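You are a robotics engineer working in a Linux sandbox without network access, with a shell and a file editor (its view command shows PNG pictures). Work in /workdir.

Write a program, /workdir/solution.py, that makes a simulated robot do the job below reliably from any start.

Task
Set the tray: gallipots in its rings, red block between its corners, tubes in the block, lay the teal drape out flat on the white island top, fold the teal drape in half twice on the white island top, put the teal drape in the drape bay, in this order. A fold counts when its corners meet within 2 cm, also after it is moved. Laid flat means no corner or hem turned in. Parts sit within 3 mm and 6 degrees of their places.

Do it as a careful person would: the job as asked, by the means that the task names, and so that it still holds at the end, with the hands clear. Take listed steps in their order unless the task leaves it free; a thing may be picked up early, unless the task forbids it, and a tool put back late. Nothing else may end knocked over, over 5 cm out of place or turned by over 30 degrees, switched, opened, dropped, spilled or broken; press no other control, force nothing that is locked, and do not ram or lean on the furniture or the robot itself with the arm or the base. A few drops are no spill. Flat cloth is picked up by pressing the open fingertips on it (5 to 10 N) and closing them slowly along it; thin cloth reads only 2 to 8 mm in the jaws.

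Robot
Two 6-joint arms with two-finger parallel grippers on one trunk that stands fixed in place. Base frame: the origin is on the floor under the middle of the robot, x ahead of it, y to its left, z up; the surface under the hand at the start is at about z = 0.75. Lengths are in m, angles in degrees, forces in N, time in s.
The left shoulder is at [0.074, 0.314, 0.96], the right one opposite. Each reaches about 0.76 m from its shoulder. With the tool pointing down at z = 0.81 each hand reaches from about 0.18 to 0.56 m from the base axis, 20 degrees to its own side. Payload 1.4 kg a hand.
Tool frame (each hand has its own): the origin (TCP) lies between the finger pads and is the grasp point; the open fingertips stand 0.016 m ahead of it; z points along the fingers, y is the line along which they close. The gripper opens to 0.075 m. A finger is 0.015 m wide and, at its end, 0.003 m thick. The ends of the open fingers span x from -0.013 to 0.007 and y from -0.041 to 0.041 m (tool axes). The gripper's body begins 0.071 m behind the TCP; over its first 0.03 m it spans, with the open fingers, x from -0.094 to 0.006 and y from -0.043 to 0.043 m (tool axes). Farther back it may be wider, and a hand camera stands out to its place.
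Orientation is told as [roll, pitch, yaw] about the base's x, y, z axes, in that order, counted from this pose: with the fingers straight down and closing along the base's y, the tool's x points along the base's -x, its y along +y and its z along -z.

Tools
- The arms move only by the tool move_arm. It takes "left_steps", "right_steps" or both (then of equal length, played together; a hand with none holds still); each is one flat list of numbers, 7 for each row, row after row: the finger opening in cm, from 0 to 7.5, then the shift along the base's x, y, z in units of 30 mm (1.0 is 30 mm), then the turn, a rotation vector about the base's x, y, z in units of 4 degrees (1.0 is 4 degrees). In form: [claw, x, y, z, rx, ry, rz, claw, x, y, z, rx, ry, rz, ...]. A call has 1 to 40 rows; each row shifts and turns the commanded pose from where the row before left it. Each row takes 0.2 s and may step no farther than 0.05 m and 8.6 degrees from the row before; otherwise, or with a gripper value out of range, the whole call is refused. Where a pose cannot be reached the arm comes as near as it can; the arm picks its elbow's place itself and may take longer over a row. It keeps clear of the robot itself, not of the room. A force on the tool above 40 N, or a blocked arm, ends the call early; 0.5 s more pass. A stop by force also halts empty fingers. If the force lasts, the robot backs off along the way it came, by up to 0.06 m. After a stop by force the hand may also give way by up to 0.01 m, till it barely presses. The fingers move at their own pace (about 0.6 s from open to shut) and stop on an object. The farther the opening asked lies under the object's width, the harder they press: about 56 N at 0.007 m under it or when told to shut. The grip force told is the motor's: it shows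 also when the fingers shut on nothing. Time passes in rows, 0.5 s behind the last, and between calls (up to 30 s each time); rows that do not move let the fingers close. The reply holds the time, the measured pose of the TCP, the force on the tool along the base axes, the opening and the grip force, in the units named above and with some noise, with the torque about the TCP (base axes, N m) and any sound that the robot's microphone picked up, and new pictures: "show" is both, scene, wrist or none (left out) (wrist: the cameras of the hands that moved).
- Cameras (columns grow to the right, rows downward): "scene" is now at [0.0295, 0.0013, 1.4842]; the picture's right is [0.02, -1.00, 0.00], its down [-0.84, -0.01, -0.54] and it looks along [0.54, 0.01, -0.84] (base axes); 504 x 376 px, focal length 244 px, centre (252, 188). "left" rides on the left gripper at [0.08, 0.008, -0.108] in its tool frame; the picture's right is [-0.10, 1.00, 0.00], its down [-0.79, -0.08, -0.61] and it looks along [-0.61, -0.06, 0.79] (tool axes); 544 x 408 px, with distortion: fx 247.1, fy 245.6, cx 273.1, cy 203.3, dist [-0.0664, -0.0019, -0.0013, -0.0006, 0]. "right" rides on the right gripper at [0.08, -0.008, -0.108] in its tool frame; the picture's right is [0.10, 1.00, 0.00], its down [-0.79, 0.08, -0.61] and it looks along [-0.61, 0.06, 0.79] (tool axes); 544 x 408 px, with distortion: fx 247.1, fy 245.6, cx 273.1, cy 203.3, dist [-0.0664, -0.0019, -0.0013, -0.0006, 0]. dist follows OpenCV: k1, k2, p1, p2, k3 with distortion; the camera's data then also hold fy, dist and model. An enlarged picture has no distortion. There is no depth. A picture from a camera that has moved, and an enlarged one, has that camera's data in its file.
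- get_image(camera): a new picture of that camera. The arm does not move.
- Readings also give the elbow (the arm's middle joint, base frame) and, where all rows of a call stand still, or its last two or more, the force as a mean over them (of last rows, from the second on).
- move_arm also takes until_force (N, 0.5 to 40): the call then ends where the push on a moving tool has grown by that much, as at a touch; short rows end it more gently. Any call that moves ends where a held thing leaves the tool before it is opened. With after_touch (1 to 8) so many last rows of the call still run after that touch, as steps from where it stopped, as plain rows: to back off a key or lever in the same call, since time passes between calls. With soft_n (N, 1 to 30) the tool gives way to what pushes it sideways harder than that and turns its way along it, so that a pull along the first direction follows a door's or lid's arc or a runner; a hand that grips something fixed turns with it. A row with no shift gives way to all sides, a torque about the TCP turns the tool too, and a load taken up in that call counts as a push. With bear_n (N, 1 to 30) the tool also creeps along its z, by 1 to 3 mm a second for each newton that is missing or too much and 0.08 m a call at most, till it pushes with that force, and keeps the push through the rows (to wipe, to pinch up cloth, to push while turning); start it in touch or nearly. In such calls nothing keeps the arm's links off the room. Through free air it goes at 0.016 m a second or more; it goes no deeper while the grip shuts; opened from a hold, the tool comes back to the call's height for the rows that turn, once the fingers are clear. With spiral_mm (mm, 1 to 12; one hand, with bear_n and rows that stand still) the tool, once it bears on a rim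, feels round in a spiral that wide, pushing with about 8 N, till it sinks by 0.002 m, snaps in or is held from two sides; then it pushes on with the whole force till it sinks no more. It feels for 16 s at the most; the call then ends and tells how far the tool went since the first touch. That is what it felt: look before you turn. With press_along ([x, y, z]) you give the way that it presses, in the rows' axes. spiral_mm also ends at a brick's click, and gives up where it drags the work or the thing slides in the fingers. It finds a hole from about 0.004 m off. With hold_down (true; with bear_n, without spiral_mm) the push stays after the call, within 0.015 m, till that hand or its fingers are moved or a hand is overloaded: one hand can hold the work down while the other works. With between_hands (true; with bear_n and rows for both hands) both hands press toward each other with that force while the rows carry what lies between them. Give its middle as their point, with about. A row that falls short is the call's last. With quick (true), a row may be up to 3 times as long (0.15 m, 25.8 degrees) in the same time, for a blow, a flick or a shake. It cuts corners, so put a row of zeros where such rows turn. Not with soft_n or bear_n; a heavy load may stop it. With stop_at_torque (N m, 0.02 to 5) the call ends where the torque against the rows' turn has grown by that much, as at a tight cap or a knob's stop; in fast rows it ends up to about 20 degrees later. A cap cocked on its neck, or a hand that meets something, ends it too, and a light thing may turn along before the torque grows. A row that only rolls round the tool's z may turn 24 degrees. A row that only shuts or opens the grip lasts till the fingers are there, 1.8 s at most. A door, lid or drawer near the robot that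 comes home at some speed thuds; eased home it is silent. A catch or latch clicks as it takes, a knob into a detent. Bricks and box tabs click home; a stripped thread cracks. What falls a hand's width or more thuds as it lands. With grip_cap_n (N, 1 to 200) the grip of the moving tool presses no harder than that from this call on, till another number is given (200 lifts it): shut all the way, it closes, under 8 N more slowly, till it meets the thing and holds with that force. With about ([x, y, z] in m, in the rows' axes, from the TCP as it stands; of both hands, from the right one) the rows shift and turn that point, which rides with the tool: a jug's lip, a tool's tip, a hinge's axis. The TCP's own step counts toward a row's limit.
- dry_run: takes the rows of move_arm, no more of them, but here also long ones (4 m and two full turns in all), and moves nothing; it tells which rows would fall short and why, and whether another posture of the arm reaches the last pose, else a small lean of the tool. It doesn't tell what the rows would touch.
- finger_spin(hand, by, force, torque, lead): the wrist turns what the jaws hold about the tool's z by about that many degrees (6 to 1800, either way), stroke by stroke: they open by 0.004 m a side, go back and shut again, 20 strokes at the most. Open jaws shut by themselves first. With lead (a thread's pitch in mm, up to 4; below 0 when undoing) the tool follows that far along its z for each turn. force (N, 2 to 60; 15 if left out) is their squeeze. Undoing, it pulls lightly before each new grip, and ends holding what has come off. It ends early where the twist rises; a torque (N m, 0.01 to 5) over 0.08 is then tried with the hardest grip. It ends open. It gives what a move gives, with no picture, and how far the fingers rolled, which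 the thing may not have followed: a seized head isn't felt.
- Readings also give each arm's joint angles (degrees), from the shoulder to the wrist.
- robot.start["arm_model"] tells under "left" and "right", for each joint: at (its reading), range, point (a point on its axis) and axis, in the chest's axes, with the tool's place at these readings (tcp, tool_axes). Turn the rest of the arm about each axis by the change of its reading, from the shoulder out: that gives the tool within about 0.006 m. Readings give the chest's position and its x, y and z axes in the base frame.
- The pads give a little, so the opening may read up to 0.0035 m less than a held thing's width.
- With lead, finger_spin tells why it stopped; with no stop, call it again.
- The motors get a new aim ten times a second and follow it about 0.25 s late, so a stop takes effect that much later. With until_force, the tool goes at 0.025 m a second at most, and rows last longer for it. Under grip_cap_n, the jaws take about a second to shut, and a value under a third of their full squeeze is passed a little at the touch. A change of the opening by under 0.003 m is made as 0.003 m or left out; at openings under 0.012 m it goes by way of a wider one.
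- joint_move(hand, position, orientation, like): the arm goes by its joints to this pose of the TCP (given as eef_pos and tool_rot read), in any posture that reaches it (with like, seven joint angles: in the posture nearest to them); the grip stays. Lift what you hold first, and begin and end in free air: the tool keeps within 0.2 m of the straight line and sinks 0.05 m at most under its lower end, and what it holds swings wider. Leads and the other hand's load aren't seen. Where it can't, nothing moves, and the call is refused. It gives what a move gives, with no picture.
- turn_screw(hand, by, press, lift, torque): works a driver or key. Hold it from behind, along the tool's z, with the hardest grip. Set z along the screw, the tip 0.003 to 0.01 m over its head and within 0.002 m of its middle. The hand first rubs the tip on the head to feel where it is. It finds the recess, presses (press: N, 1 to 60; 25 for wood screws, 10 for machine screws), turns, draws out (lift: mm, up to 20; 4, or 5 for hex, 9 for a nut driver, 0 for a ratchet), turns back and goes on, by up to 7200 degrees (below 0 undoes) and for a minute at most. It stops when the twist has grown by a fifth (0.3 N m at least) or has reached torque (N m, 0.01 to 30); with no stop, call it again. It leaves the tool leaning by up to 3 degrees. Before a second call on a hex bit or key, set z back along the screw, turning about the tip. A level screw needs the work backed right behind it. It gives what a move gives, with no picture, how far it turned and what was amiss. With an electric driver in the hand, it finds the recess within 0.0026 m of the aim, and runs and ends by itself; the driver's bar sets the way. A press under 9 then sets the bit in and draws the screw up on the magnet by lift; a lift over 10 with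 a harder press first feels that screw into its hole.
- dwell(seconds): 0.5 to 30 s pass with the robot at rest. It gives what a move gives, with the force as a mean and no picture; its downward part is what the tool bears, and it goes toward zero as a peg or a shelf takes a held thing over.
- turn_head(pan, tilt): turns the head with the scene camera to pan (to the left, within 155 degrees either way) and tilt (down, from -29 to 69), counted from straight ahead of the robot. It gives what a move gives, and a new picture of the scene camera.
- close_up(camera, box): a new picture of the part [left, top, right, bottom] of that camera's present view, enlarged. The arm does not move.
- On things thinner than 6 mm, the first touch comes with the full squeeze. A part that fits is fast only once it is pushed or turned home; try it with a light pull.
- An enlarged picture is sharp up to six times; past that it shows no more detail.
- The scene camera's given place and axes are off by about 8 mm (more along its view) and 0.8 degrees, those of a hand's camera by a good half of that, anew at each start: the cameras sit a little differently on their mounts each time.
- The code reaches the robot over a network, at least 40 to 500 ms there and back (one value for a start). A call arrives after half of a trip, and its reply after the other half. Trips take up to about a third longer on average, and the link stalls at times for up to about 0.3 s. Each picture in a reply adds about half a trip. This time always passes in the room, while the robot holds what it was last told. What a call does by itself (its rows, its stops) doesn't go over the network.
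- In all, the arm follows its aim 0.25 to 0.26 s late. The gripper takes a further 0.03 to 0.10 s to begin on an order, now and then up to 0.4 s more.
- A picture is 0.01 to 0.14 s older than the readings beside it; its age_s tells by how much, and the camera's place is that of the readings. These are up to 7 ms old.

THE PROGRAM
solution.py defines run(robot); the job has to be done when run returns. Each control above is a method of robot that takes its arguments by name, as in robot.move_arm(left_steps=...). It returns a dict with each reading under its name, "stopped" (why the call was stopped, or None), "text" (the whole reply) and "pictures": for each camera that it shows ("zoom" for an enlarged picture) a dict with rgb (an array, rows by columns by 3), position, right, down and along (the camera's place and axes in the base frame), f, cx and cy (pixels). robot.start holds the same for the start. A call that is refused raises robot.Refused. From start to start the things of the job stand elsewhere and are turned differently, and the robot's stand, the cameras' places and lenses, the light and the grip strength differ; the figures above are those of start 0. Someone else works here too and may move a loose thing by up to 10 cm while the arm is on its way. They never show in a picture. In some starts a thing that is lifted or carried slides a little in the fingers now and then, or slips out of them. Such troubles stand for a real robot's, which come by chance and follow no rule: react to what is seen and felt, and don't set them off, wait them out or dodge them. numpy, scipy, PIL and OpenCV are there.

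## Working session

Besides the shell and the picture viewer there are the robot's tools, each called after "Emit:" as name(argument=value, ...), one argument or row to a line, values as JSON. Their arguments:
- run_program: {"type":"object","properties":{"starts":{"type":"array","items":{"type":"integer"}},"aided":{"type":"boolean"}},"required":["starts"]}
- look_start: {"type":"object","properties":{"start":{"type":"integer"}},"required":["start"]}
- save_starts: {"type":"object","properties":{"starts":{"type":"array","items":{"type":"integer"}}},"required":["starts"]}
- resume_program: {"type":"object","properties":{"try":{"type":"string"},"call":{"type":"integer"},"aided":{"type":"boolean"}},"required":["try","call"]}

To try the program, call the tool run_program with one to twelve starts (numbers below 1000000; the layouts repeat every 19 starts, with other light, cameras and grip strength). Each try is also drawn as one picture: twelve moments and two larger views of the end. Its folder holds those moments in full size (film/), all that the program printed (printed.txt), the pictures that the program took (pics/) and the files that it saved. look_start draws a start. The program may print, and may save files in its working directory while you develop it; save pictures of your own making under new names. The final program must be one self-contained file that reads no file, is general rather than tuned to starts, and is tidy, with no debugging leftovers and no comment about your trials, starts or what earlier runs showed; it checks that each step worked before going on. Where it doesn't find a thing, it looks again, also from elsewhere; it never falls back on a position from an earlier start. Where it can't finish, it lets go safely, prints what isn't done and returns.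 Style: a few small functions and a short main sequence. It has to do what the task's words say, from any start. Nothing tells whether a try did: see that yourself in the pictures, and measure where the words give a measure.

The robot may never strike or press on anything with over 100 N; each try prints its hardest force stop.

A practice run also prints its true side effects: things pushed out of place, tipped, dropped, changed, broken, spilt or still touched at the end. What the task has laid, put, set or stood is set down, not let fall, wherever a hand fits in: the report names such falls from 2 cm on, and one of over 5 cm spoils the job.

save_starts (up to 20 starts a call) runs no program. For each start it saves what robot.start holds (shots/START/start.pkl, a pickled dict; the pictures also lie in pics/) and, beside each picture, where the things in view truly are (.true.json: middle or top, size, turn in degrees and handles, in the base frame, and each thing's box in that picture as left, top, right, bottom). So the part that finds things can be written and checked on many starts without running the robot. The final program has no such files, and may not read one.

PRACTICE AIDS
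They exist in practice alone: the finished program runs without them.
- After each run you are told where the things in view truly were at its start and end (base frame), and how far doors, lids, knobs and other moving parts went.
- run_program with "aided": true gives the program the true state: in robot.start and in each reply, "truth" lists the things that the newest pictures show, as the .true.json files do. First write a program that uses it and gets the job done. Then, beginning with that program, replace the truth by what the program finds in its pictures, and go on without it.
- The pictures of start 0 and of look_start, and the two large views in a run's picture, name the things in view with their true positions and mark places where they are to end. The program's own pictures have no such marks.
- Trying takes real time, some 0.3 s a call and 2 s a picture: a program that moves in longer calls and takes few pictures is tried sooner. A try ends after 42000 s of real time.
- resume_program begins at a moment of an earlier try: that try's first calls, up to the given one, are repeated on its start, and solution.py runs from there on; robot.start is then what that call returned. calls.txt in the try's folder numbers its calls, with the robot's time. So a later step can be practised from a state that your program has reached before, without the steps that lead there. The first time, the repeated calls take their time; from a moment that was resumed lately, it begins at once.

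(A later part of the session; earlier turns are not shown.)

```bash
cd /workdir && cat dev/p5_drape.py
```

```text
# ---------------------------------------------------------------- holding the drape by a hem

FINGER_END = 0.016
BESIDE = 0.008                 # a hem is taken with one finger on it and one so far beside it
PRESS = 10
LEANS, ROLLS = np.arange(-35, 51, 5), np.arange(-42, 91, 6)
P = dict(bite=0.028, slack=0.018, reach=0.012, land=0.003, bite2=0.032, reach2=0.012, sweep=0.025)


class Hold:
    """A hand's place on a hem, so far along it from a corner; `inward` points across the hem into the cloth."""

    def __init__(self, arm, corner, along, reach, inward, side, lean=0, roll=0):
        self.arm, self.corner, self.along, self.reach, self.inward = arm, corner, along, reach, inward
        self.side, self.lean, self.roll = side, lean, roll
        self.aside = 0      # from the middle of the fingertips to the guided one, along the tool's y

    @property
    def tip(self):
        return placed(self.arm.pose, [0, self.aside, FINGER_END])

    def pose(self, tip, lean, roll):
        """The tool's pose, leaning along the hem and rolled inwards about it, with the fingertips there."""
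        upright = hand_pose(tip, heading(self.inward) + 90 * self.side, lean)
        axes = turn(np.cross(self.inward, UP) * np.radians(roll)) @ upright[:3, :3]
        return frame(tip - axes @ [0, self.aside, FINGER_END], axes)

    def sight(self, view, doubt):
        """Finds the corner, and the hand's place on the hem, in a picture; tells whether both show."""
        points = teal_outline(view)
        corner = sight_corner(points, self.corner, self.along, self.inward, doubt)
        hem = None if corner is None else sight_hem(points, corner + self.along * self.reach, self.inward)
        if hem is not None:
            self.corner, self.hem = corner, level(hem, TOP)
        return hem is not None

    def ease(self, tips, roll, other, rolls=ROLLS, force=0):
        """The lean and roll nearest to the wanted ones that reach these places at ease beside the other arm."""
        best = (np.inf, None)
        for cost, *tilt in sorted((1.5 * abs(a - self.lean) + abs(b - roll), a, b) for a in LEANS for b in rolls):
            if cost >= best[0]:
                break
            for tip in tips:
                cost += self.arm.strain(self.pose(tip, *tilt), other, force) / len(tips) if cost < best[0] else 0
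            best = min(best, (cost, tilt), key=lambda option: option[0])
        if best[1] is None:
            raise Failed(f"the drape is out of the {self.arm.side} arm's reach")
        return best[1]


def look_at_hem(rig, hold, tilt):
    """Brings the hand over its place on the hem, and returns a picture that shows the corner."""
    arm = hold.arm
    for back, doubt in ((0.07, 0.04), (0.15, 0.12), (0.07, 0.04), (0.11, 0.12), (0.07, 0.04)):
        tip = level(hold.corner + hold.along * hold.reach + hold.inward * 0.01, TOP)
        away = unit(UP * 0.4 - hold.pose(tip, *hold.ease([tip], tilt, NO_BALLS))[:3, 2])
        over = tip + away * back
        rig.travel({arm: hold.pose(over, *hold.ease([tip + UP * 0.01, over], tilt, rig.hull_beside(arm)))})
        view = rig.look(arm)
        if hold.sight(view, doubt) and doubt < 0.05:
            return view
    raise Slipped("the drape's hem was not where it had been seen")


def scoop(rig, hold, tilt, bite):
    """Presses one fingertip on the cloth and sweeps the hem up against it with the other."""
    arm = hold.arm
    for bite in bite + np.array([0, 0.003, 0.006, 0.009]):
        arm.opening = opening = bite + BESIDE
        view = look_at_hem(rig, hold, tilt)
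        for _ in range(4):
            tip = hold.hem + hold.inward * (bite - opening / 2)
            lean, _ = hold.ease([tip, tip + hold.inward * opening / 2], tilt, rig.hull_beside(arm), [tilt], PRESS)
            lower = rig.press(arm, hold.pose(tip, lean, tilt), PRESS)
            view.refresh()
            hold.sight(view, 0.04)
            off = (hold.tip - hold.hem) @ hold.inward + opening / 2 - bite
            log('NOTE press', arm.side, round(lower, 4), 'lean', lean, 'off', round(off, 4), 'J3', round(np.degrees(arm.angles[2])))
            if abs(lower) < 0.004 and abs(off) < 0.004:
                break
        inner = level(hold.tip + hold.inward * opening / 2, TOP)
        widths = np.r_[np.arange(opening - 0.005, 0.0115, -0.005), 0]
        poses = [hold.pose(inner - hold.inward * max(width, 0.003) / 2, lean, tilt) for width in widths]
        if rig.play({arm: arm.aims(poses, -PRESS * UP)}, {arm: widths}):
            rig.grip([arm], 0)
        rig.move({arm: [shifted(poses[-1], UP * 0.012)]}, speed=0.05, learn=False)
        hold.taken = (inner - hold.hem) @ hold.inward
        log('NOTE scoop', arm.side, arm.width, 'taken', round(hold.taken, 4), 'reach', round((inner - hold.corner) @ hold.along, 4))
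        if arm.width > 0.0008:
            hold.reach, hold.start, hold.lean = (inner - hold.corner) @ hold.along, inner, lean
            return
        rig.grip([arm], opening)
        rig.move({arm: [shifted(poses[0], UP * 0.05)]})
    raise Failed("the drape's hem could not be picked up")


def carry(rig, ways, rolls=None, speed=0.12, spare=0):
    """Takes the fingertips of each hold through its points, all in step."""
    last, paths = {hold: hold.tip for hold in ways}, {hold.arm: [] for hold in ways}
    hulls = {arm: arm.hull(arm.angles + arm.offsets) for arm in rig.arms}
    for index, ends in enumerate(zip(*ways.values())):
        count = int(max(np.linalg.norm(end - last[hold]) for hold, end in zip(ways, ends)) / (0.6 * speed)) + 1
        for tips in np.linspace(list(last.values()), ends, count + 1)[1:]:
            for hold, tip in zip(ways, tips):
                arm, other = hold.arm, hulls[rig.other(hold.arm)]
                pose = hold.pose(tip, *hold.ease([tip + spare], hold.roll if rolls is None else rolls[index], other))
                paths[arm].append(pose)
                hulls[arm] = arm.hull(arm.solve(pose)[0] + arm.offsets)
        last = dict(zip(ways, ends))
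    rig.move(paths, speed=speed)
    if any(hold.arm.opening == 0 and hold.arm.width < 0.0008 for hold in ways):
        raise Slipped("the drape slipped out of the fingers")


def let_go(rig, holds, way, stroke, surface=TOP):
    """Sets the hem down, opens the fingers towards the side where it is to fall, and strokes it down that way."""
    widths, aims = [0.012, 0.026, 0.04], {}
    for hold in holds:
        pose = shifted(hold.arm.pose, UP * (surface + 0.003 - hold.tip[2]))
        for _ in range(2):
            lower = rig.press(hold.arm, pose, 4)
            log('NOTE touch', hold.arm.side, round(lower, 4), (hold.arm.pose - pose)[:2, 3], 'roll', np.degrees(np.arcsin(pose[:3, 2] @ way)).round())
            if abs(lower) < 0.006:
                break
        closing = pose[:3, 1] * np.sign(pose[:3, 1] @ way)
        opened = [shifted(hold.arm.pose, closing * width / 2 + UP * (0.003 + max(0, -closing[2]) * width)) for width in widths]
        aims[hold.arm] = hold.arm.aims(opened, np.zeros(3))
    rig.play(aims, {hold.arm: widths for hold in holds})
    if stroke:
        rig.move({hold.arm: [shifted(hold.arm.pose, way * stroke + UP * 0.002)] for hold in holds}, speed=0.06, learn=False)
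    carry(rig, {hold: hold.tip + np.outer([0, -stroke], way) + np.outer([0.035, 0.09], UP) for hold in holds})
    for hold in holds[::-1]:
        rig.travel({hold.arm: rest_pose(hold.arm)})


def easiest(arm, poses, other=NO_BALLS, force=0):
    """The first of some lists of poses that the arm takes at ease, else the least awkward one."""
    best = (np.inf, None)
    for option in poses:
        strain = max(arm.strain(pose, other, force) for pose in option)
        if strain == 0:
            return option
        best = min(best, (strain, option), key=lambda found: found[0])
    if best[1] is None:
        raise Failed(f"a place is out of the {arm.side} arm's reach")
    return best[1]


def slide_cloth(rig, arm, point, shift, force=5):
    """Presses the shut fingertips on the top layer of the cloth and slides it along."""
    ends = [level(point, CLOTH), level(point + shift, CLOTH)]
    hands = (hand_pose([0, 0, 0], arm.bearing(point) + yaw, lean) for lean in range(0, 51, 5) for yaw in (0, 45, -45, 90, -90))
    start, end = easiest(arm, ([shifted(hand, tip - hand[:3, 2] * FINGER_END) for tip in ends] for hand in hands),
                         rig.hull_beside(arm), force)
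    arm.opening = 0.012
    rig.travel({arm: shifted(start, UP * 0.04)})
    for _ in range(3):
        if abs(rig.press(arm, start, force)) < 0.004:
            break
    start, way = arm.pose, unit(shift)
    done, push = 0.0, force * (0.5 * way - UP)
    for _ in range(3):
        lead = np.linalg.norm(shift) - done if done else 0
        steps = np.linspace(done, np.linalg.norm(shift) + lead, 2 + int(np.linalg.norm(shift) / 0.006))[1:]
        rig.play({arm: arm.aims([shifted(start, way * step) for step in steps], push)})
        done = (arm.point - start[:3, 3]) @ way
        log('NOTE slide', start[:3, 3], shift, arm.point - start[:3, 3])
        if done > np.linalg.norm(shift) - 0.002:
            break
    rig.move({arm: [shifted(arm.pose, UP * 0.012), shifted(arm.pose, UP * 0.07)]}, speed=0.08, learn=False)


# ---------------------------------------------------------------- spreading, folding and stowing the drape

def within_reach(rig):
    """The ends of the drape's near hem, after they have been pushed clear of the robot."""
    for _ in range(3):
        left, right = near_hem(survey_drape(rig))
        across = unit(left - right)
        ends = [(rig.left, left, -across), (rig.right, right, across)]
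        close = [(arm, end, along) for arm, end, along in ends if end[0] < 0.258]
        for arm, end, along in close:
            slide_cloth(rig, arm, end + np.cross(across, UP) * 0.05 + along * 0.05, toward(0) * (0.28 - end[0]))
            rig.travel({arm: rest_pose(arm)})
        if not close:
            return left, right
    raise Failed("the drape's hem lies too near the robot")


def spread(rig, tray):
    """Lifts the drape by its near hem till it hangs free, swings it out and lays it down towards the robot."""
    left, right = within_reach(rig)
    across = unit(left - right)
    inward = np.cross(across, UP)
    holds = [Hold(rig.left, left, -across, 0.03, inward, -1), Hold(rig.right, right, across, 0.03, inward, -1)]
    for hold in holds:
        scoop(rig, hold, 1, 0.029)
    high = DRAPE[0] - holds[0].taken + 0.035
    carry(rig, {hold: [hold.start + inward * 0.1 + UP * 0.17, hold.start + inward * 0.12 + UP * high] for hold in holds},
          [20, 60])
    rim = placed(tray, TRAY_RIM).min(0)
    corner = level([max(0.262, rim[0] - 0.017), rim[1] - 0.037], TOP)
    span, run = np.linalg.norm(holds[0].start - holds[1].start), 0.625 - corner[0]
    for hold in holds:
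        hold.inward, hold.lean = toward(0), 0
    ends = {hold: corner + [hold.taken, -holds[0].reach - aside, 0] for hold, aside in zip(holds, (0, span))}
    carry(rig, {hold: [end + [run - 0.135, 0, high]] for hold, end in ends.items()}, [75])
    rig.call("dwell", seconds=1.5)
    path = np.array([[run, 0, high], [run - 0.02, 0, run - 0.02], [0.2, 0, 0.225], [0.03, 0, 0.065]])
    carry(rig, {hold: end + path for hold, end in ends.items()}, [75, 70, 45, 10], speed=0.23)
    carry(rig, {hold: [end + UP * 0.02] for hold, end in ends.items()}, speed=0.08)
    let_go(rig, holds, toward(180), 0)


def smooth(rig):
    """Draws the far corners forward where a ridge keeps a side short."""
    corners = four_corners(survey_drape(rig))
    for near, far, other in (corners[[0, 3, 2]], corners[[1, 2, 3]]):
        way, short = unit(far - near), DRAPE[0] - np.linalg.norm(far - near)
        if short > 0.014:
            slide_cloth(rig, rig.right, far - way * 0.06 + unit(other - far) * 0.045, way * (short - 0.006))
    rig.travel({rig.right: rest_pose(rig.right)})


def fold(rig, holds, length, tilt, bite, crease):
    """Lifts a hem, which draws the opposite one nearer, and lays its corners on that one's.

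    The crease comes to lie so far from where the lifted hem was.
    """
    way = holds[0].inward
    for hold in holds[::-1]:
        scoop(rig, hold, tilt, bite)
        carry(rig, {hold: [hold.start + UP * 0.015]}, speed=0.08)
    span, half, ahead = np.linalg.norm(holds[0].start - holds[1].start), length / 2 - bite, crease - 0.02 - bite
    carry(rig, {hold: hold.start + hold.along * P['slack'] / 2 + np.outer([0, ahead, ahead, ahead + 0.005], way)
                + np.outer([0.06, half, half + 0.06, half], UP) for hold in holds})
    free = {hold: hold.corner + way * (crease + length / 2) for hold in holds}
    for short, up in (([], []), ([0.45], [0.68]), ([0.22, 0.07], [0.42, 0.22])):
        ends = {hold: level(free[hold] + hold.along * hold.reach - way * (hold.taken + P['land']), TOP) for hold in holds}
        closer = max(0, np.linalg.norm(ends[holds[0]] - ends[holds[1]]) - span) / 2
        if short:
            carry(rig, {hold: ends[hold] + (closer + P['slack'] / 2) * hold.along + half * (np.outer(up, UP) - np.outer(short, way))
                        for hold in holds}, speed=0.1)
        for hold in holds if len(short) < 2 else []:
            seen = sight_corner(teal_outline(rig.look(hold.arm)), free[hold], hold.along, -way, 0.07)
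            log('NOTE free', hold.arm.side, None if seen is None else (seen[:2], (seen - free[hold])[:2]))
            free[hold] = free[hold] if seen is None else seen
    for hold in holds:
        hold.roll = max(hold.roll, 6)
    carry(rig, {hold: [ends[hold] + closer * hold.along + UP * 0.02] for hold in holds}, speed=0.1, spare=way * 0.04)
    rig.settle({hold.arm: shifted(hold.arm.pose, ends[hold] + closer * hold.along + UP * 0.018 - hold.tip) for hold in holds}, 0.002, 2)
    log('NOTE closer', round(closer, 4), 'tips', [hold.tip for hold in holds], [np.degrees(hold.arm.angles[2]).round() for hold in holds])
    probe(rig, 'over')
    let_go(rig, holds, way, P['sweep'], CLOTH)


def fold_across(rig, tray):
    """The first fold: the left hem goes over onto the right one."""
    near, _, _, far = four_corners(survey_drape(rig))
    along = unit(far - near)
    way = np.cross(along, UP)
    crease = min(-0.055, placed(tray, TRAY_RIM)[:, 1].min() - 0.03)
    fold(rig, [Hold(rig.left, near, along, P['reach'], way, 1, roll=6),
               Hold(rig.right, far, -along, P['reach'], way, 1, lean=35, roll=-24)],
         DRAPE[1], 1, P['bite'], (near[1] + far[1]) / 2 - crease)


def fold_lengthwise(rig):
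    """The second fold: the strip's near end goes over onto its far end."""
    left, right, far_right, far_left = four_corners(survey_drape(rig))
    way = unit(far_left + far_right - left - right)
    across = np.cross(UP, way)
    fold(rig, [Hold(rig.left, left, -across, 0.02, way, -1),
               Hold(rig.right, right, across, P['reach2'], way, 1, lean=35, roll=-6)], DRAPE[0], 3, P['bite2'], 0.045)


def stow(rig, tray):
    """Takes the folded drape by its left side and draws it into the bay."""
    near, right, _, far = corners = four_corners(survey_drape(rig))
    along, width = unit(far - near), side_lengths(corners)[[0, 2]].mean()
    hold = Hold(rig.left, near, along, np.linalg.norm(far - near) / 2, np.cross(along, UP), 1)
    scoop(rig, hold, 5, 0.035)
    probe(rig, 'held')
    hanging = width - hold.taken
    end = placed(tray, BAY + [0, width / 2 - hold.taken, 0])
    hold.inward = -tray[:3, 1]
    aside = level([end[0], hold.start[1] + 0.03], TOP + hanging - 0.015)
    carry(rig, {hold: [hold.start + UP * 0.07, aside]})
    probe(rig, 'up')
    carry(rig, {hold: [end + hold.inward * 0.11 + UP * (hanging - 0.015), end + hold.inward * 0.03 + UP * 0.05, end + UP * 0.012]})
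    probe(rig, 'in')
    let_go(rig, [hold], -hold.inward, 0)
```

```bash
cd /workdir && cat dev/y0.py dev/d0.py dev/e21.py dev/e22.py dev/dbg.py
```

```text
P.update(reach=0.015,slack=0.004,roll=-12,rollR=-12,land=0.003,leanL=15,arc=0.016)
def pairs(rig,name,ps=((0,3),(1,2))):
    c=corners(rig); log('NOTE',name,[((c[a]-c[b])*1000).round().astype(int).tolist() for a,b in ps]); return c
def lay_down(rig,holds,way,surface):
    widths,aims=[0.008,0.02,0.032],{}
    for hold in holds:
        pose=shifted(hold.arm.pose,UP*(surface+0.003-hold.tip[2]))
        for _ in range(2):
            lower=rig.press(hold.arm,pose,4)
            log('NOTE touch',hold.arm.side,round(lower,4),(hold.arm.pose-pose)[:2,3],'roll',np.degrees(np.arcsin(pose[:3,2]@way)).round(),'lean',np.degrees(np.arcsin(pose[:3,2]@np.cross(way,UP))).round(),'J3',np.degrees(hold.arm.angles[2]).round())
            if abs(lower)<0.006: break
        hold.foot=level(hold.tip,surface)
        sign=np.sign(pose[:3,1]@way); closing=pose[:3,1]*sign
        hold.arm_aims=aims[hold.arm]=hold.arm.aims([shifted(hold.arm.pose,closing*w/2+UP*(0.004+max(0,-closing[2])*w)) for w in widths],np.zeros(3))
        hold.aside,hold.roll=-sign*widths[-1]/2,6
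    pairs(rig,'down'); probe(rig,'down')
    rig.play(aims,{hold.arm:widths for hold in holds}); probe(rig,'opened')
    carry(rig,{hold:hold.foot+np.outer([0,0.014,0.028,0.04],way)+np.outer([P['arc'],P['arc'],0.009,0.005],UP) for hold in holds},speed=0.05)
    carry(rig,{hold:[hold.foot+way*0.04+UP*0.04,hold.foot+UP*0.1] for hold in holds})
    for hold in holds[::-1]: rig.travel({hold.arm:rest_pose(hold.arm)})
def fold(rig,holds,length,tilt,bite,far):
    way=holds[0].inward
    for hold in holds[::-1]:
        scoop(rig,hold,tilt,bite)
        carry(rig,{hold:[hold.start+UP*0.015]},speed=0.08)
    span,half=np.linalg.norm(holds[0].start-holds[1].start),length/2-bite
    ahead=0.255-np.mean([hold.start[0] for hold in holds]); high=length-bite+0.055-(far-0.255)
    carry(rig,{hold:hold.start+hold.along*P['slack']/2+np.outer([0,ahead,ahead,ahead+0.02],way)+np.outer([0.06,half,high,half],UP) for hold in holds})
    free={hold:hold.corner+way*(far-np.mean([h.corner[0] for h in holds])) for hold in holds}
    def ends():
        ends={hold:level(free[hold]+hold.along*hold.reach-way*(hold.taken+P['land']),TOP) for hold in holds}
        closer=np.linalg.norm(ends[holds[0]]-ends[holds[1]])-span
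        log('NOTE closer',round(closer,4))
        return {hold:ends[hold]+hold.along*max(0,closer+P['slack'])/2 for hold in holds}
    for hold in holds: hold.roll=P['roll'] if hold.arm is rig.left else P['rollR']
    holds[0].lean=max(holds[0].lean,P['leanL']); seen=set()
    for short,up in (([],[]),([0.5],[0.68]),([0.27],[0.44]),([0.1],[0.24])):
        if short: carry(rig,{hold:end+half*(np.outer(up,UP)-np.outer(short,way)) for hold,end in ends().items()},speed=0.1)
        for hold in holds[::-1] if short!=[0.5] else []:
            corner=sight_corner(teal_outline(rig.look(hold.arm)),free[hold],hold.along,-way,0.03 if hold in seen else 0.06)
            c=corners(); true=c[np.linalg.norm(c-free[hold],axis=1).argmin()]
            log('NOTE free',hold.arm.side,None if corner is None else ((corner-free[hold])[:2]*1000).round(),None if corner is None else ((corner-true)[:2]*1000).round())
            if corner is not None:
                for other in set(holds)-seen-{hold}: free[other]=free[other]+corner-free[hold]
                free[hold]=corner; seen.add(hold)
    last=ends()
    carry(rig,{hold:[end+UP*0.02] for hold,end in last.items()},speed=0.08)
    rig.settle({hold.arm:shifted(hold.arm.pose,end+UP*0.018-hold.tip) for hold,end in last.items()},0.0015,2)
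    lay_down(rig,holds,way,CLOTH)
def fold1(rig,tray):
    left,right,far_right,far_left=four_corners(survey_drape(rig))
    way=unit(far_left+far_right-left-right); across=np.cross(UP,way)
    holds=[Hold(rig.left,left,-across,P['reach'],way,-1,lean=15),Hold(rig.right,right,across,P['reach'],way,-1)]
    fold(rig,holds,DRAPE[0],1,0.028,tray[0,3]+0.125)
def fold2(rig,tray):
    left,right,far_right,far_left=four_corners(survey_drape(rig))
    way=unit(far_left+far_right-left-right); across=np.cross(UP,way)
    holds=[Hold(rig.left,left,-across,0.018,way,-1,lean=15),Hold(rig.right,right,across,0.018,way,-1,lean=-35)]
    fold(rig,holds,DRAPE[1],3,0.032,max(0.425,tray[0,3]+0.1))
def fingertip_poses(rig,arm,tips,force,other,yaws=(0,45,-45,90,-90),leans=range(10,51,5)):
    hands=(hand_pose([0,0,0],arm.bearing(tips[len(tips)//2])+yaw,lean) for lean in leans for yaw in yaws)
    return easiest(arm,([shifted(hand,level(tip,CLOTH)-hand[:3,2]*FINGER_END) for tip in tips] for hand in hands),other,force)
def put_finger(rig,arm,pose,force):
    arm.opening=0
    rig.travel({arm:shifted(pose,UP*0.05)})
    for _ in range(3):
        if abs(rig.press(arm,pose,force))<0.004: break
def lift_fingers(rig,arms):
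    rig.move({arm:[shifted(arm.pose,UP*0.012),shifted(arm.pose,UP*0.08)] for arm in arms},speed=0.08,learn=False)
    for arm in arms: rig.travel({arm:rest_pose(arm)})
def turn_strip(rig,tray):
    c=four_corners(survey_drape(rig)); mid=c.mean(0); a0=heading(c[0]+c[3]-c[1]-c[2]); y=placed(tray,TRAY_RIM)[:,1].min()
    x=max(0.445,tray[0,3]+0.11)
    knots=np.array([[*mid[:2],a0],[x-.015,y-.235,120],[x+.02,y-.205,150],[x,y-.14,180]])
    path=np.vstack([np.linspace(a,b,4)[1:] for a,b in zip(knots,knots[1:])]); path=np.vstack([knots[:1],path])
    poses={}; other=NO_BALLS
    for arm,s in zip(rig.arms,(1,-1)):
        poses[arm]=fingertip_poses(rig,arm,[level(p,CLOTH)+s*0.12*toward(p[2]) for p in path],4,other,leans=range(30 if s>0 else 15,51,5))
        other=np.vstack([arm.hull(arm.solve(shifted(p,UP*z))[0]+arm.offsets) for p in poses[arm][-1:] for z in (0,0.08)])
        put_finger(rig,arm,poses[arm][0],4)
    rig.move({arm:poses[arm][1:] for arm in rig.arms},speed=0.08,push=-4*UP)
    lift_fingers(rig,rig.arms)
def twist(rig,path,force=5):
    arm=rig.right; arm.opening=OPEN
    y0=-path[-1][1]/2
    poses=easiest(arm,([hand_pose(level(p,CLOTH+FINGER_END),y0+t+k) for p,t in path] for k in (0,20,-20,40)),rig.hull_beside(arm),force)
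    rig.travel({arm:shifted(poses[0],UP*0.05)})
    for _ in range(3):
        if abs(rig.press(arm,poses[0],force))<0.004: break
    rig.move({arm:poses[1:]},speed=0.06,push=-force*UP)
    lift_fingers(rig,[arm])
def turn_packet(rig,tray):
    c=four_corners(survey_drape(rig)); mid=c.mean(0); a=wrapped(heading(c[2]+c[3]-c[0]-c[1]))
    y=placed(tray,TRAY_RIM)[:,1].min(); aside=level([0.40,y-0.16],CLOTH)
    twist(rig,[(mid,0),(aside,-45-a/2),(level([0.42,y-0.125],CLOTH),-90-a)])
def stow(rig,tray):
    near,right,_,far=c=four_corners(survey_drape(rig))
    along,width=unit(far-near),side_lengths(c)[[0,2]].mean()
    hold=Hold(rig.left,near,along,np.linalg.norm(far-near)/2,np.cross(along,UP),1,lean=20)
    scoop(rig,hold,4,0.035); probe(rig,'held')
    end=placed(tray,BAY+[0,width/2-hold.taken+0.012,0])
    hold.inward=-tray[:3,1]; hold.roll=10
    carry(rig,{hold:[hold.start+UP*0.06,level([end[0],hold.start[1]+0.04],TOP+0.11)]},speed=0.08); probe(rig,'up')
    carry(rig,{hold:[end+hold.inward*0.1+UP*0.09,end+hold.inward*0.03+UP*0.05,end+UP*0.02]},speed=0.08); probe(rig,'in')
    let_go(rig,[hold],-hold.inward,0,FLOOR+0.002)
STEP=[0]
def begin(robot):
    if robot.start['time']>1:
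        rig,st=restore(robot); STEP[0]=st.get('step',0); return rig,st['tray']
    rig=Rig(robot); tray=get_bearings(rig)
    log('tray',tray[:3,3],heading(tray[:3,0]),TRUTH['transfer tray'][0]['centre'],rig.head_errors)
    dump(rig,'cal',tray=tray); return rig,tray
def set_tubes(rig,tray):
    for a in rig.arms: a.obstacles=np.array([[*placed(tray,CORNERS+[0,s,z]),0.016] for s in(-0.015,0.015) for z in (0.072,0.05)])
PROBE=[True]
def probe(rig,name):
    if PROBE[0]: log('NOTE probe',name); snap(rig)
def report(rig,name,tray):
    pts=survey_drape(rig); c=corners(); log('NOTE',name,'flat',lies_flat(pts),'sides',side_lengths(four_corners(pts)),'AB DC AD BC AC BD',[int(1000*np.linalg.norm(c[i]-c[j])) for i,j in((0,1),(3,2),(0,3),(1,2),(0,2),(1,3))])
    dump(rig,name,tray=tray)
def set_tubes(rig,tray):
    rim=np.vstack([np.linspace(a,b,16) for a,b in zip(TRAY_RIM,np.roll(TRAY_RIM,1,0))])
    for a in rig.arms: a.obstacles=np.vstack([np.c_[placed(tray,rim)-UP*0.008,np.full(64,0.014)],[[*placed(tray,CORNERS+[0,s,z]),0.016] for s in(-0.015,0.015) for z in (0.072,0.05)]])
def holds_of(rig,st):
    hs=[]
    for a,d in zip(rig.arms,st['holds']):
        h=Hold.__new__(Hold); h.__dict__.update(d); h.arm=a; hs.append(h)
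    return hs
LAYOUTS={0: [0.434, -0.245], 1: [0.413, -0.225], 2: [0.353, -0.274], 3: [0.429, -0.178], 4: [0.443, -0.259], 5: [0.461, -0.187], 6: [0.432, -0.176], 7: [0.428, -0.198], 8: [0.418, -0.247], 9: [0.462, -0.344], 10: [0.485, -0.261], 11: [0.469, -0.171], 12: [0.436, -0.18], 13: [0.36, -0.146], 14: [0.379, -0.332], 15: [0.414, -0.339], 16: [0.407, -0.274], 17: [0.376, -0.252], 18: [0.411, -0.253]}
def layout(robot):
    c=np.array([t for t in robot.start['truth'] if t['name']=='teal drape'][0]['centre'][:2])
    return min(LAYOUTS,key=lambda k:np.linalg.norm(c-LAYOUTS[k]))
def inspect(rig,arm,p,yaws=(90,)):
    box=p+np.array([[.045,.045,0],[-.045,-.045,0],[.045,-.045,0],[-.045,.045,0]])
    for yaw in yaws:
        pose,=easiest(arm,([viewing_pose(p,yaw+dy,lean,0.2)] for lean in range(5,56,5) for dy in (0,-20,-40,-60)),rig.hull_beside(arm))
        rig.travel({arm:pose}); rig.zoom(box,arm)
def true_nudges(rig):
    R=rig.right
    for rnd in range(3):
        rig.travel({R:rest_pose(R)}); c=corners(rig); moved=False
        for top,bot in ((0,1),(3,2)):
            p=level(c[bot],CLOTH)
            rig.zoom(p+np.array([[.06,.06,0],[-.06,-.06,0]]))
        for top,bot in ((0,1),(3,2)):
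            p=level(c[bot],CLOTH); e=level(c[bot]-c[top],0)
            if rnd==0: inspect(rig,R,p)
            if np.linalg.norm(e)>0.006 and rnd<2:
                a=unit(level(c[2]+c[1]-2*c[bot],0)); b=np.cross(UP,a); b*=np.sign(b[1])
                slide_cloth(rig,R,level(c[top],CLOTH)+0.02*(a+b),e); moved=True
        if not moved: break
    rig.travel({R:rest_pose(R)})
def run(robot):
    k=layout(robot)
    if k in (14,10,3,2): P.update(reach=0.03,slack=0.01)
    rig,tray=begin(robot); set_tubes(rig,tray); four=((1,2),(0,2),(3,2))
    try:
        spread(rig,tray); smooth(rig); report(rig,'flat',tray)
        fold1(rig,tray); report(rig,'fold1',tray); pairs(rig,'landed')
        turn_strip(rig,tray); report(rig,'turned',tray); pairs(rig,'turned')
        fold2(rig,tray); report(rig,'fold2',tray); pairs(rig,'packet',four)
        turn_packet(rig,tray); report(rig,'twisted',tray); pairs(rig,'twisted',four)
        stow(rig,tray); report(rig,'bay',tray); pairs(rig,'bay',four)
    except Failed as e:
        import traceback; log('NOTE FAILED',e,[fr.name for fr in traceback.extract_tb(e.__traceback__)]); snap(rig)
SETS=[(5,5,10,.032),(7,7,10,.032),(5,5,20,.032),(10,3,12,.036),(9,9,10,.032),(3,14,12,.032),(6,6,20,.042),(4.5,4.5,10,.042)]
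def trial(rig,name,hem,inward,side,prm,pair):
    t0,t1,force,bite=prm; arm=rig.right; opening=bite+BESIDE; arm.opening=opening
    hold=Hold(arm,hem,np.zeros(3),0,inward,side)
    tip=level(hem+inward*0.01,TOP); over=tip+UP*0.06
    rig.travel({arm:hold.pose(over,*hold.ease([tip+UP*0.01,over],3,rig.hull_beside(arm)))})
    view=rig.look(arm); c0=corners()
    for _ in range(3):
        view.refresh(); pts=teal_outline(view); seen=sight_hem(pts,hem,inward)
        if seen is None: log('NOTE T',name,'unseen'); return
        hem=level(seen,TOP); tip=hem+inward*(bite-opening/2)+UP*0.002
        lean,_=hold.ease([tip,tip+inward*opening/2],t0,rig.hull_beside(arm),[t0],force)
        lower=rig.press(arm,hold.pose(tip,lean,t0),force)
        if abs(lower)<0.004: break
    tilt=np.degrees(np.arcsin(arm.pose[:3,2]@inward))
    inner=level(hold.tip+inward*opening/2,TOP)
    widths=np.r_[np.arange(opening-0.004,0.0115,-0.004),0]
    poses=[hold.pose(inner-inward*max(w,0.003)/2+UP*0.002,lean,t) for w,t in zip(widths,np.linspace(t0,t1,len(widths)))]
    if rig.play({arm:arm.aims(poses,-force*UP)},{arm:widths}): rig.grip([arm],0)
    rig.move({arm:[shifted(poses[-1],UP*0.012),shifted(poses[-1],UP*0.04+inward*0.015)]},speed=0.06,learn=False)
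    view=rig.look(arm); c=corners(); w=arm.width
    left=view.sample(teal_mask(view).astype(np.float32),level(hem+inward*0.008,CLOTH)[None,None])[0,0]
    log('NOTE T',name,SETS.index(prm),'tilt',round(tilt,1),'lean',lean,'w',w,'left',round(float(left),1),'z',[int(1000*(c[i][2]-TOP)) for i in pair],'e0',((c0[pair[0]]-c0[pair[1]])@inward*1000).round() if pair else '','n',view.n)
    rig.move({arm:[shifted(poses[-1],UP*0.004)]},speed=0.06,learn=False)
    ws=[0.012,0.026,0.04]
    rig.play({arm:arm.aims([shifted(poses[-1],UP*0.005-inward*x/2) for x in ws],np.zeros(3))},{arm:ws})
    rig.move({arm:[shifted(arm.pose,UP*0.07)]},speed=0.1,learn=False)
def run(robot):
    rig,tray=begin(robot); set_tubes(rig,tray)
    k=int(np.argmin([abs(robot.start['time']-t) for t in TIMES]))
    X,Y=toward(0),toward(90)
    for j in range(8):
        try:
            rig.travel({rig.right:rest_pose(rig.right)}) if j in (0,) else None
            c=corners(rig); u=unit(level(c[3]-c[2],0)); v=np.cross(u,UP)
            name,hem,inward,side,pair=[('ADside',c[3]-v*0.018,-u,1,(0,3)),('BCside',c[2]-v*0.018,u,-1,(1,2)),
               ('mid',(c[2]+c[3])/2,-v,1,()),('Lside',c[3]-v*0.11,-u,1,()),('Rside',c[2]-v*0.11,u,-1,()),
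               ('q1',c[3]-u*0.095,-v,1,()),('q3',c[2]+u*0.095,-v,1,()),('ADhem',c[3]-u*0.018,-v,1,(0,3))][j]
            trial(rig,name,level(hem,TOP),inward,side,SETS[(j+k)%8],pair)
        except Failed as e:
            log('NOTE T FAILED',j,e)
    snap(rig)

# ---- development only
import builtins, pickle, time
np.set_printoptions(precision=4,suppress=True,linewidth=200)
_LOG=open("log.txt","w")
def log(*a): builtins.print(*a,file=_LOG,flush=True)
TRUTH={}
_call=Rig.call
_N=[0]
_T=[time.process_time()]
def call(self,tool,**kw):
    cpu=time.process_time()-_T[0]
    r=_call(self,tool,**kw); _N[0]+=1; _T[0]=time.process_time()
    if r.get('truth'):
        names={t['name'] for t in r['truth']}
        for n in names: TRUTH[n]=[t for t in r['truth'] if t['name']==n]
    s=f"#{_N[0]} {tool} t={r.get('time')}"+(f" cpu={cpu:.1f}" if cpu>1 else '')
    for a in self.arms:
        if a.side+'_steps' in kw:
            e=''
            if hasattr(a,'goal'): e='err '+str(((a.forward(a.angles)[0]-a.forward(a.goal)[0])[:3,3]*1000).round(1))+str(np.degrees(a.angles-a.goal).round(1))
            s+=f" | {a.side[0]} n={len(kw[a.side+'_steps'])//7} at {a.point} {e} F{a.force} w={a.width} g={r[a.side+'_grasp_force']}"
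    s+=' '+str({k:v for k,v in kw.items() if not k.endswith('_steps')} or '')
    extra=[l for l in r['text'].split('\n') if not l.startswith(('time','left_','right_','chest','head','left joints','right joints')) and 'times; it has' not in l]
    log(s,*extra)
    return r
Rig.call=call
_view=Rig.view
VIEWS=[]
def view(self,picture,arm=None):
    v=_view(self,picture,arm); v.n=_N[0]
    pickle.dump(dict(n=_N[0],picture={k:x for k,x in picture.items()},pose=v.pose,side=arm and arm.side,tool=arm.pose if arm else None,width=arm.width if arm else None,arms=[a.pose for a in self.arms],state=[{k:x for k,x in a.__dict__.items()} for a in self.arms],head=self.head_errors,cast=self.casts[arm.side if arm else 'scene'],truth=dict(TRUTH)),open(f'view_{_N[0]:03d}.pkl','wb'))
    return v
Rig.view=view
def dump(rig,name,**extra):
    pickle.dump(dict(arms=[{k:v for k,v in a.__dict__.items()} for a in rig.arms],head=rig.head_errors,casts=rig.casts,eyes=[(rig.eyes[a][0].pose,rig.eyes[a][0].lens,rig.eyes[a][0].dist,rig.eyes[a][0].size,rig.eyes[a][1]) for a in rig.arms],n=_N[0],**extra),open(name+'.pkl','wb'))
    log('DUMP',name,'at call',_N[0])
def drape_truth(rig):
    t=TRUTH.get('teal drape')
    if t: log('DRAPE',{k:v for k,v in t[0].items() if k not in('name','corners')}); return np.array(t[0]['own_corners'])

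def restore(robot):
    import base64
    sts=[pickle.loads(base64.b64decode(x)) for x in STATE]
    st=min(sts,key=lambda st:sum(np.abs(np.radians(robot.start[d['side']+'_joint angles'])[JOINTS]-d['angles']).sum() for d in st['arms']))
    rig=Rig.__new__(Rig); rig.robot=robot; rig.arms=[]
    for d in st['arms']:
        a=Arm.__new__(Arm); a.obstacles=np.zeros((0,4)); a.__dict__.update(d); rig.arms.append(a)
    rig.left,rig.right=rig.arms; rig.head_errors=st['head']; _N[0]=st['n']
    rig.casts=st.get('casts') or {c:np.ones(3) for c in('scene','left','right')}
    rig.eyes={}
    for a,e in zip(rig.arms,st.get('eyes',[None,None])):
        if e is None: rig.eyes[a]=(rig.look(a),a.pose); continue
        v=View.__new__(View); v.pose,v.lens,v.dist,v.size=e[:4]; rig.eyes[a]=(v,e[4])
    rig.look()
    return rig,st
def corners(rig=None):
    if rig: rig.look()
    t=TRUTH['teal drape'][0]; c=np.array(t['own_corners'])
    log('DRAPE',(c[:,:3]*1000).round().astype(int).tolist(),{k:v for k,v in t.items() if k not in('name','corners','own_corners','box','centre','size')})
    return c
def snap(rig,pts=None):
    c=corners(rig) if pts is None else pts
    m=np.array(TRUTH['teal drape'][0]['centre']); pts=np.vstack([c,m])
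    return rig.zoom(np.vstack([pts+[0.06,0.06,0],pts-[0.06,0.06,0]]))

_clear=Rig.clearance
def clearance(self,aims):
    c=_clear(self,aims)
    if c<0.03: log('NOTE clearance',round(c,3))
    return c
Rig.clearance=clearance
```

```bash
cd /workdir && cat dev/p2_calib.py
```

```text
# ---------------------------------------------------------------- outlines and shapes

def colours(view, blur=0.7):
    return cv2.split(cv2.GaussianBlur(view.rgb, (0, 0), blur))


def grown(mask, pixels):
    return cv2.dilate(mask.astype(np.uint8), np.ones((3, 3)), iterations=int(pixels)) > 0


def blobs(mask, least=10):
    """The connected parts of a mask, largest first."""
    count, labels, stats, _ = cv2.connectedComponentsWithStats(mask.astype(np.uint8))
    areas = stats[1:, cv2.CC_STAT_AREA]
    return [labels == index + 1 for index in np.argsort(-areas)[:40] if areas[index] >= least]


def pixels_of(mask):
    return np.argwhere(mask)[:, ::-1]


def outline(view, mask, shade):
    """Pixels round a mask, each moved to where the shade rises most steeply outwards."""
    contours = cv2.findContours(mask.astype(np.uint8), cv2.RETR_LIST, cv2.CHAIN_APPROX_NONE)[0]
    pixels = np.vstack([contour[:, 0] for contour in contours if len(contour) > 10] + [np.zeros((0, 2), int)])
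    if not len(pixels):
        return pixels
    pixels = pixels[::1 + len(pixels) // 1500]
    soft = cv2.GaussianBlur(mask.astype(np.float32), (0, 0), 1.2)
    slope = np.stack([cv2.Sobel(soft, -1, 1, 0), cv2.Sobel(soft, -1, 0, 1)], axis=-1)
    out = -unit(slope[pixels[:, 1], pixels[:, 0]] + 1e-6)
    steps = np.arange(-2.5, 4.1, 0.25)
    profile = sample(shade, pixels[:, None] + out[:, None] * steps[:, None])
    rise = profile[:, 4:] - profile[:, :-4]
    best, top = rise.argmax(1), rise.max(1)
    weight = np.maximum(rise - 0.6 * top[:, None], 0) * (np.abs(np.arange(rise.shape[1]) - best[:, None]) < 7)
    pixels = pixels + out * (weight @ steps[2:-2] / (weight.sum(1) + 1e-9))[:, None]
    return pixels[(top > 6) & (best > 0) & (best < rise.shape[1] - 1) & view.shows(pixels)]


def box_distance(x, y, half_x, half_y):
    dx, dy = np.abs(x) - half_x, np.abs(y) - half_y
    return np.hypot(np.maximum(dx, 0), np.maximum(dy, 0)) + np.minimum(np.maximum(dx, dy), 0)


def robust_fit(misses, start, sizes, scales):
    """Least squares that heeds outliers less and less."""
    for scale in scales:
        fit = least_squares(misses, start, loss="cauchy", f_scale=scale, x_scale=sizes, max_nfev=30)
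        start = fit.x
    return fit


# ---------------------------------------------------------------- the tray's blue marks

# The tray's frame lies on its floor, in the middle of the row of marks, x towards the drape bay.
RINGS = np.array([[0, 0.0894, 0], [0, 0.0194, 0]])
CORNERS = np.array([0, -0.0738, 0])
MARK_HEIGHT = 0.006
BAY = np.array([0.186, 0, 0])
TRAY_RIM = np.array([[-0.057, 0.13, 0.016], [-0.057, -0.13, 0.016], [0.313, -0.13, 0.016], [0.313, 0.13, 0.016]])


def marks_distance(points):
    """Distance of tray points from the rings and corners, which both widen towards their tops."""
    x, y, z = points.T
    flare = 0.0016 * np.maximum(0, 2 * z / MARK_HEIGHT - 1)
    radius = np.minimum(*[np.hypot(x, y - ring[1]) for ring in RINGS])
    x, y = np.abs(x) - 0.0199, np.abs(y - CORNERS[1]) - 0.0341
    wall, leg = (0.0031 - flare) / 2, 0.00665
    return np.minimum.reduce([np.maximum(radius - 0.0249, 0.0208 + flare - radius),
                              box_distance(x + wall, y + leg, wall, leg), box_distance(x + leg, y + wall, leg, wall)])


def marks_misses(camera, rays):
    """How far rays from a camera, posed in the tray's frame, are from grazing the marks."""
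    rays = rays @ camera[:3, :3].T
    return np.min([marks_distance(meet_level(camera[:3, 3], rays, z)) for z in np.linspace(0, MARK_HEIGHT, 5)], axis=0)


def blue_mask(view):
    red, green, blue = colours(view)
    blueness = (blue - red) / (blue + red + 8)
    sure = (blueness > 0.28) & (blue > green * 1.15) & (blue - red > 20)
    maybe = ((blueness > 0.17) & (blue > green * 1.05)) | (red < 22)
    return cv2.morphologyEx((maybe & grown(sure, max(3, view.lens[0, 0] / 60))).astype(np.uint8),
                            cv2.MORPH_CLOSE, np.ones((3, 3))) > 0


def tray_frame(place):
    return frame(level(place, FLOOR), turn(UP * place[2]))


def grid_of(xs, ys, z):
    return np.stack([*np.meshgrid(xs, ys, indexing="ij"), np.full((len(xs), len(ys)), z)], axis=-1)


def search_tray(view):
    """Where a whole picture shows the marks, as x, y and turn, or None."""
    red, _, blue = colours(view, 0.5)
    grid = grid_of(np.arange(0.1, 0.75, 0.002), np.arange(-0.5, 0.65, 0.002), FLOOR + MARK_HEIGHT / 2)
    blueness = view.sample(np.clip((blue - red) / (blue + red + 30), 0, 0.3), grid)
    patch = grid_of(np.arange(-35, 36) * 0.002, np.arange(-70, 71) * 0.002, 0.0)
    best = (0.45, None)
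    for yaw in np.radians(np.arange(-30, 31, 3)):
        marks = marks_distance(patch.reshape(-1, 3) @ turn(UP * yaw)).reshape(patch.shape[:2]) < 0.0005
        match = cv2.matchTemplate(blueness, cv2.GaussianBlur(marks.astype(np.float32), (0, 0), 1.3),
                                  cv2.TM_CCOEFF_NORMED)
        row, column = np.unravel_index(match.argmax(), match.shape)
        if match.max() > best[0]:
            best = (match.max(), np.r_[grid[row + 35, column + 70, :2], yaw])
    return best[1]


def sight_marks(view, tray, doubt=0.06, hidden=None):
    """The camera's pose in the tray's frame and the covariance of that finding, or None."""
    pixels = outline(view, blue_mask(view), view.rgb[..., 0] * 0.8 + view.rgb[..., 1] * 0.2)
    if hidden is not None:
        pixels = pixels[~hidden[tuple(np.round(pixels).astype(int).T[::-1])]]
    guess, rays = np.linalg.inv(tray) @ view.pose, view.local_rays(pixels)
    points = meet_level(guess[:3, 3], rays @ guess[:3, :3].T, 0.003)
    near = marks_distance(points) < doubt + 0.005
    rays, points = rays[near], points[near][::1 + near.sum() // 100]
    if len(rays) < 120:
        return None

    def camera(twist):
        return frame(twist[:3], turn(twist[3:])) @ guess

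    def misses(twist, skip, stiffness):
        pose = camera(twist)
        return np.r_[marks_misses(pose, rays[::skip]) * guess[2, 3] / pose[2, 3], twist[2:] * [4, 1, 1, 1] * stiffness]

    def mismatch(twist):
        return np.clip(marks_distance(points @ turn(twist[3:]).T + twist[:3]), 0, 0.006).sum()
    shifts, starts = np.arange(-doubt, doubt + 1e-6, 0.005), []
    for start in sorted((np.array([x, y, 0, 0, 0, yaw * doubt]) for x in shifts for y in shifts for yaw in (-1.2, 0, 1.2)),
                        key=mismatch):
        if len(starts) < 3 and all(np.linalg.norm((start - other)[:2]) > 0.012 for other in starts):
            starts.append(start)
    sizes = [0.002] * 3 + [0.02] * 3
    rough = min((robust_fit(lambda twist: misses(twist, 4, 0.002 / doubt), start, sizes, [0.006, 0.002])
                 for start in starts), key=lambda fit: fit.cost)
    fit = robust_fit(lambda twist: misses(twist, 1, 0.0003 / doubt), rough.x, sizes, [0.001, 0.0004])
    blur = max(0.0007, 0.8 * np.linalg.norm(guess[:3, 3]) / view.lens[0, 0])
    if np.percentile(np.abs(fit.fun), 70) > blur or np.linalg.norm(fit.x[3:]) > 0.17 or abs(fit.x[2]) > 0.03:
        return None
    return camera(fit.x), np.linalg.inv(fit.jac.T @ fit.jac + 1e-9 * np.eye(6)) * 0.0008 ** 2


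def sight_fingertips(view, arm):
    """Rays to the two open fingertips in the camera's axes, or None."""
    shade, tips = cv2.GaussianBlur(view.rgb.max(2), (0, 0), 0.7), []
    for column, row in view.project(placed(arm.pose, FINGERTIPS)).astype(int):
        part = cv2.resize(shade[row - 35:row + 45, column - 30:column + 30], None, fx=4, fy=4,
                          interpolation=cv2.INTER_CUBIC)
        dark, bright = np.percentile(part[-40:], 15), np.median(part[:60])
        finger = [blob for blob in blobs(part < dark + 0.4 * (bright - dark)) if blob[-1].any()]
        if bright < 2 * dark or not finger:
            return None
        columns, rows = pixels_of(finger[0]).T
        tips.append([column - 30.4 + columns[rows < rows.min() + 8].mean() / 4, row - 35.4 + rows.min() / 4])
    return unit(view.local_rays(tips))


FINGERTIPS = np.array([[0.003, 0.0392, 0.0155], [0.003, -0.0392, 0.0155]])
ARM_DOUBT = np.r_[np.radians([0.6, 0.6, 0.8, 3, 3, 3]), [0.005] * 3, np.radians([0.45] * 3)]
HEAD_DOUBT = np.r_[0.006, 0.006, 0.012, np.radians([0.8] * 3)]
SIGHT_DOUBT = np.r_[[0.001] * 3, np.radians([0.2] * 3)]


def calibrate(rig, place, sightings, fingertips):
    """Finds the tray's place and the errors of arms and cameras that agree with all sightings."""
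    owners = {rig.left: slice(3, 15), rig.right: slice(15, 27), None: slice(27, 33)}
    doubts = np.r_[ARM_DOUBT, ARM_DOUBT, HEAD_DOUBT]
    weights = [np.linalg.cholesky(np.linalg.inv(spread + np.diag(SIGHT_DOUBT ** 2))).T for *_, spread in sightings]

    def misses(values):
        found = [values[3:] / doubts]
        for (arm, view, camera, _), weight in zip(sightings, weights):
            twist = np.linalg.inv(tray_frame(values)) @ view.correct(view.told, values[owners[arm]])
            found.append(weight @ gap(np.eye(4), twist @ np.linalg.inv(camera)))
        for arm, on_tool, rays in fingertips:
            mount = values[owners[arm]][6:]
            expected = placed(np.linalg.inv(shifted(on_tool, mount[:3], mount[3:])), FINGERTIPS)
            found.append(np.ravel(unit(expected) - rays) / 0.003)
        return np.concatenate(found)
    values = least_squares(misses, np.r_[place, np.zeros(30)], loss="soft_l1", f_scale=2, x_scale=0.01).x
    for arm in rig.arms:
        arm.offsets, arm.mount = np.split(values[owners[arm]], 2)
    rig.head_errors = values[owners[None]]
    rig.scene.refresh()
    return tray_frame(values)


def rest_pose(arm):
    side = np.sign(arm.points[0, 1])
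    return hand_pose([0.17, side * 0.53, 0.94], side * 50)


def viewing_pose(point, yaw, lean, distance):
    """A hand pose from which the camera sees the point above the fingertips."""
    pose = hand_pose(point, yaw, lean)
    eye, sight = np.array([0.08, 0, -0.108]), unit(np.array([-0.22, 0, 0.97]))
    return shifted(pose, -pose[:3, :3] @ (eye + sight * distance))


def head_views(rig):
    """Whole pictures from the head, first towards the middle of the work and then round about."""
    for pan, tilt in ((-6, 58), (-30, 55), (20, 55), (0, 45)):
        rig.scene = rig.view(rig.call("turn_head", pan=pan, tilt=tilt)["pictures"]["scene"])
        yield rig.scene


def get_bearings(rig):
    """Finds the tray, and learns from its marks how the cameras and the hands really stand."""
    rig.travel({arm: rest_pose(arm) for arm in rig.arms})
    place = next((place for place in map(search_tray, head_views(rig)) if place is not None), None)
    if place is None:
        raise Failed("the tray's marks were not found")
    tray, sightings, fingertips = tray_frame(place), [], []
    view = rig.zoom(placed(tray, [[-0.04, 0.14, 0], [0.04, -0.14, 0]]))
    seen = sight_marks(view, tray, 0.015)
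    if not seen:
        raise Failed("the tray's marks were not made out")
    sightings.append((None, view, *seen))
    for arm in rig.arms:
        wanted, middle = len(sightings) + 4, arm.bearing(tray[:3, 3]) * 0.7
        for yaw, lean, distance in ((-40, 10, 0.24), (0, 0, 0.18), (40, 15, 0.22), (0, 28, 0.2),
                                    (-20, 20, 0.26), (20, 10, 0.26)):
            poses = (viewing_pose(placed(tray, [0, -0.002 * more, 0]), middle + yaw, lean + more, distance)
                     for more in range(0, 36, 4))
            pose = next((pose for pose in poses if arm.reaches(pose)), None)
            if pose is None:
                continue
            rig.travel({arm: pose})
            view = rig.look(arm)
            seen, tips = sight_marks(view, tray), sight_fingertips(view, arm)
            if seen:
                sightings.append((arm, view, *seen))
            if tips is not None:
                fingertips.append((arm, np.linalg.inv(arm.told) @ view.told, tips))
            if len(sightings) == wanted:
                break
        if len(sightings) < wanted - 2:
            raise Failed(f"the {arm.side} hand's camera did not find the tray's marks")
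        rig.travel({arm: rest_pose(arm)})
    return calibrate(rig, place, sightings, fingertips)
```

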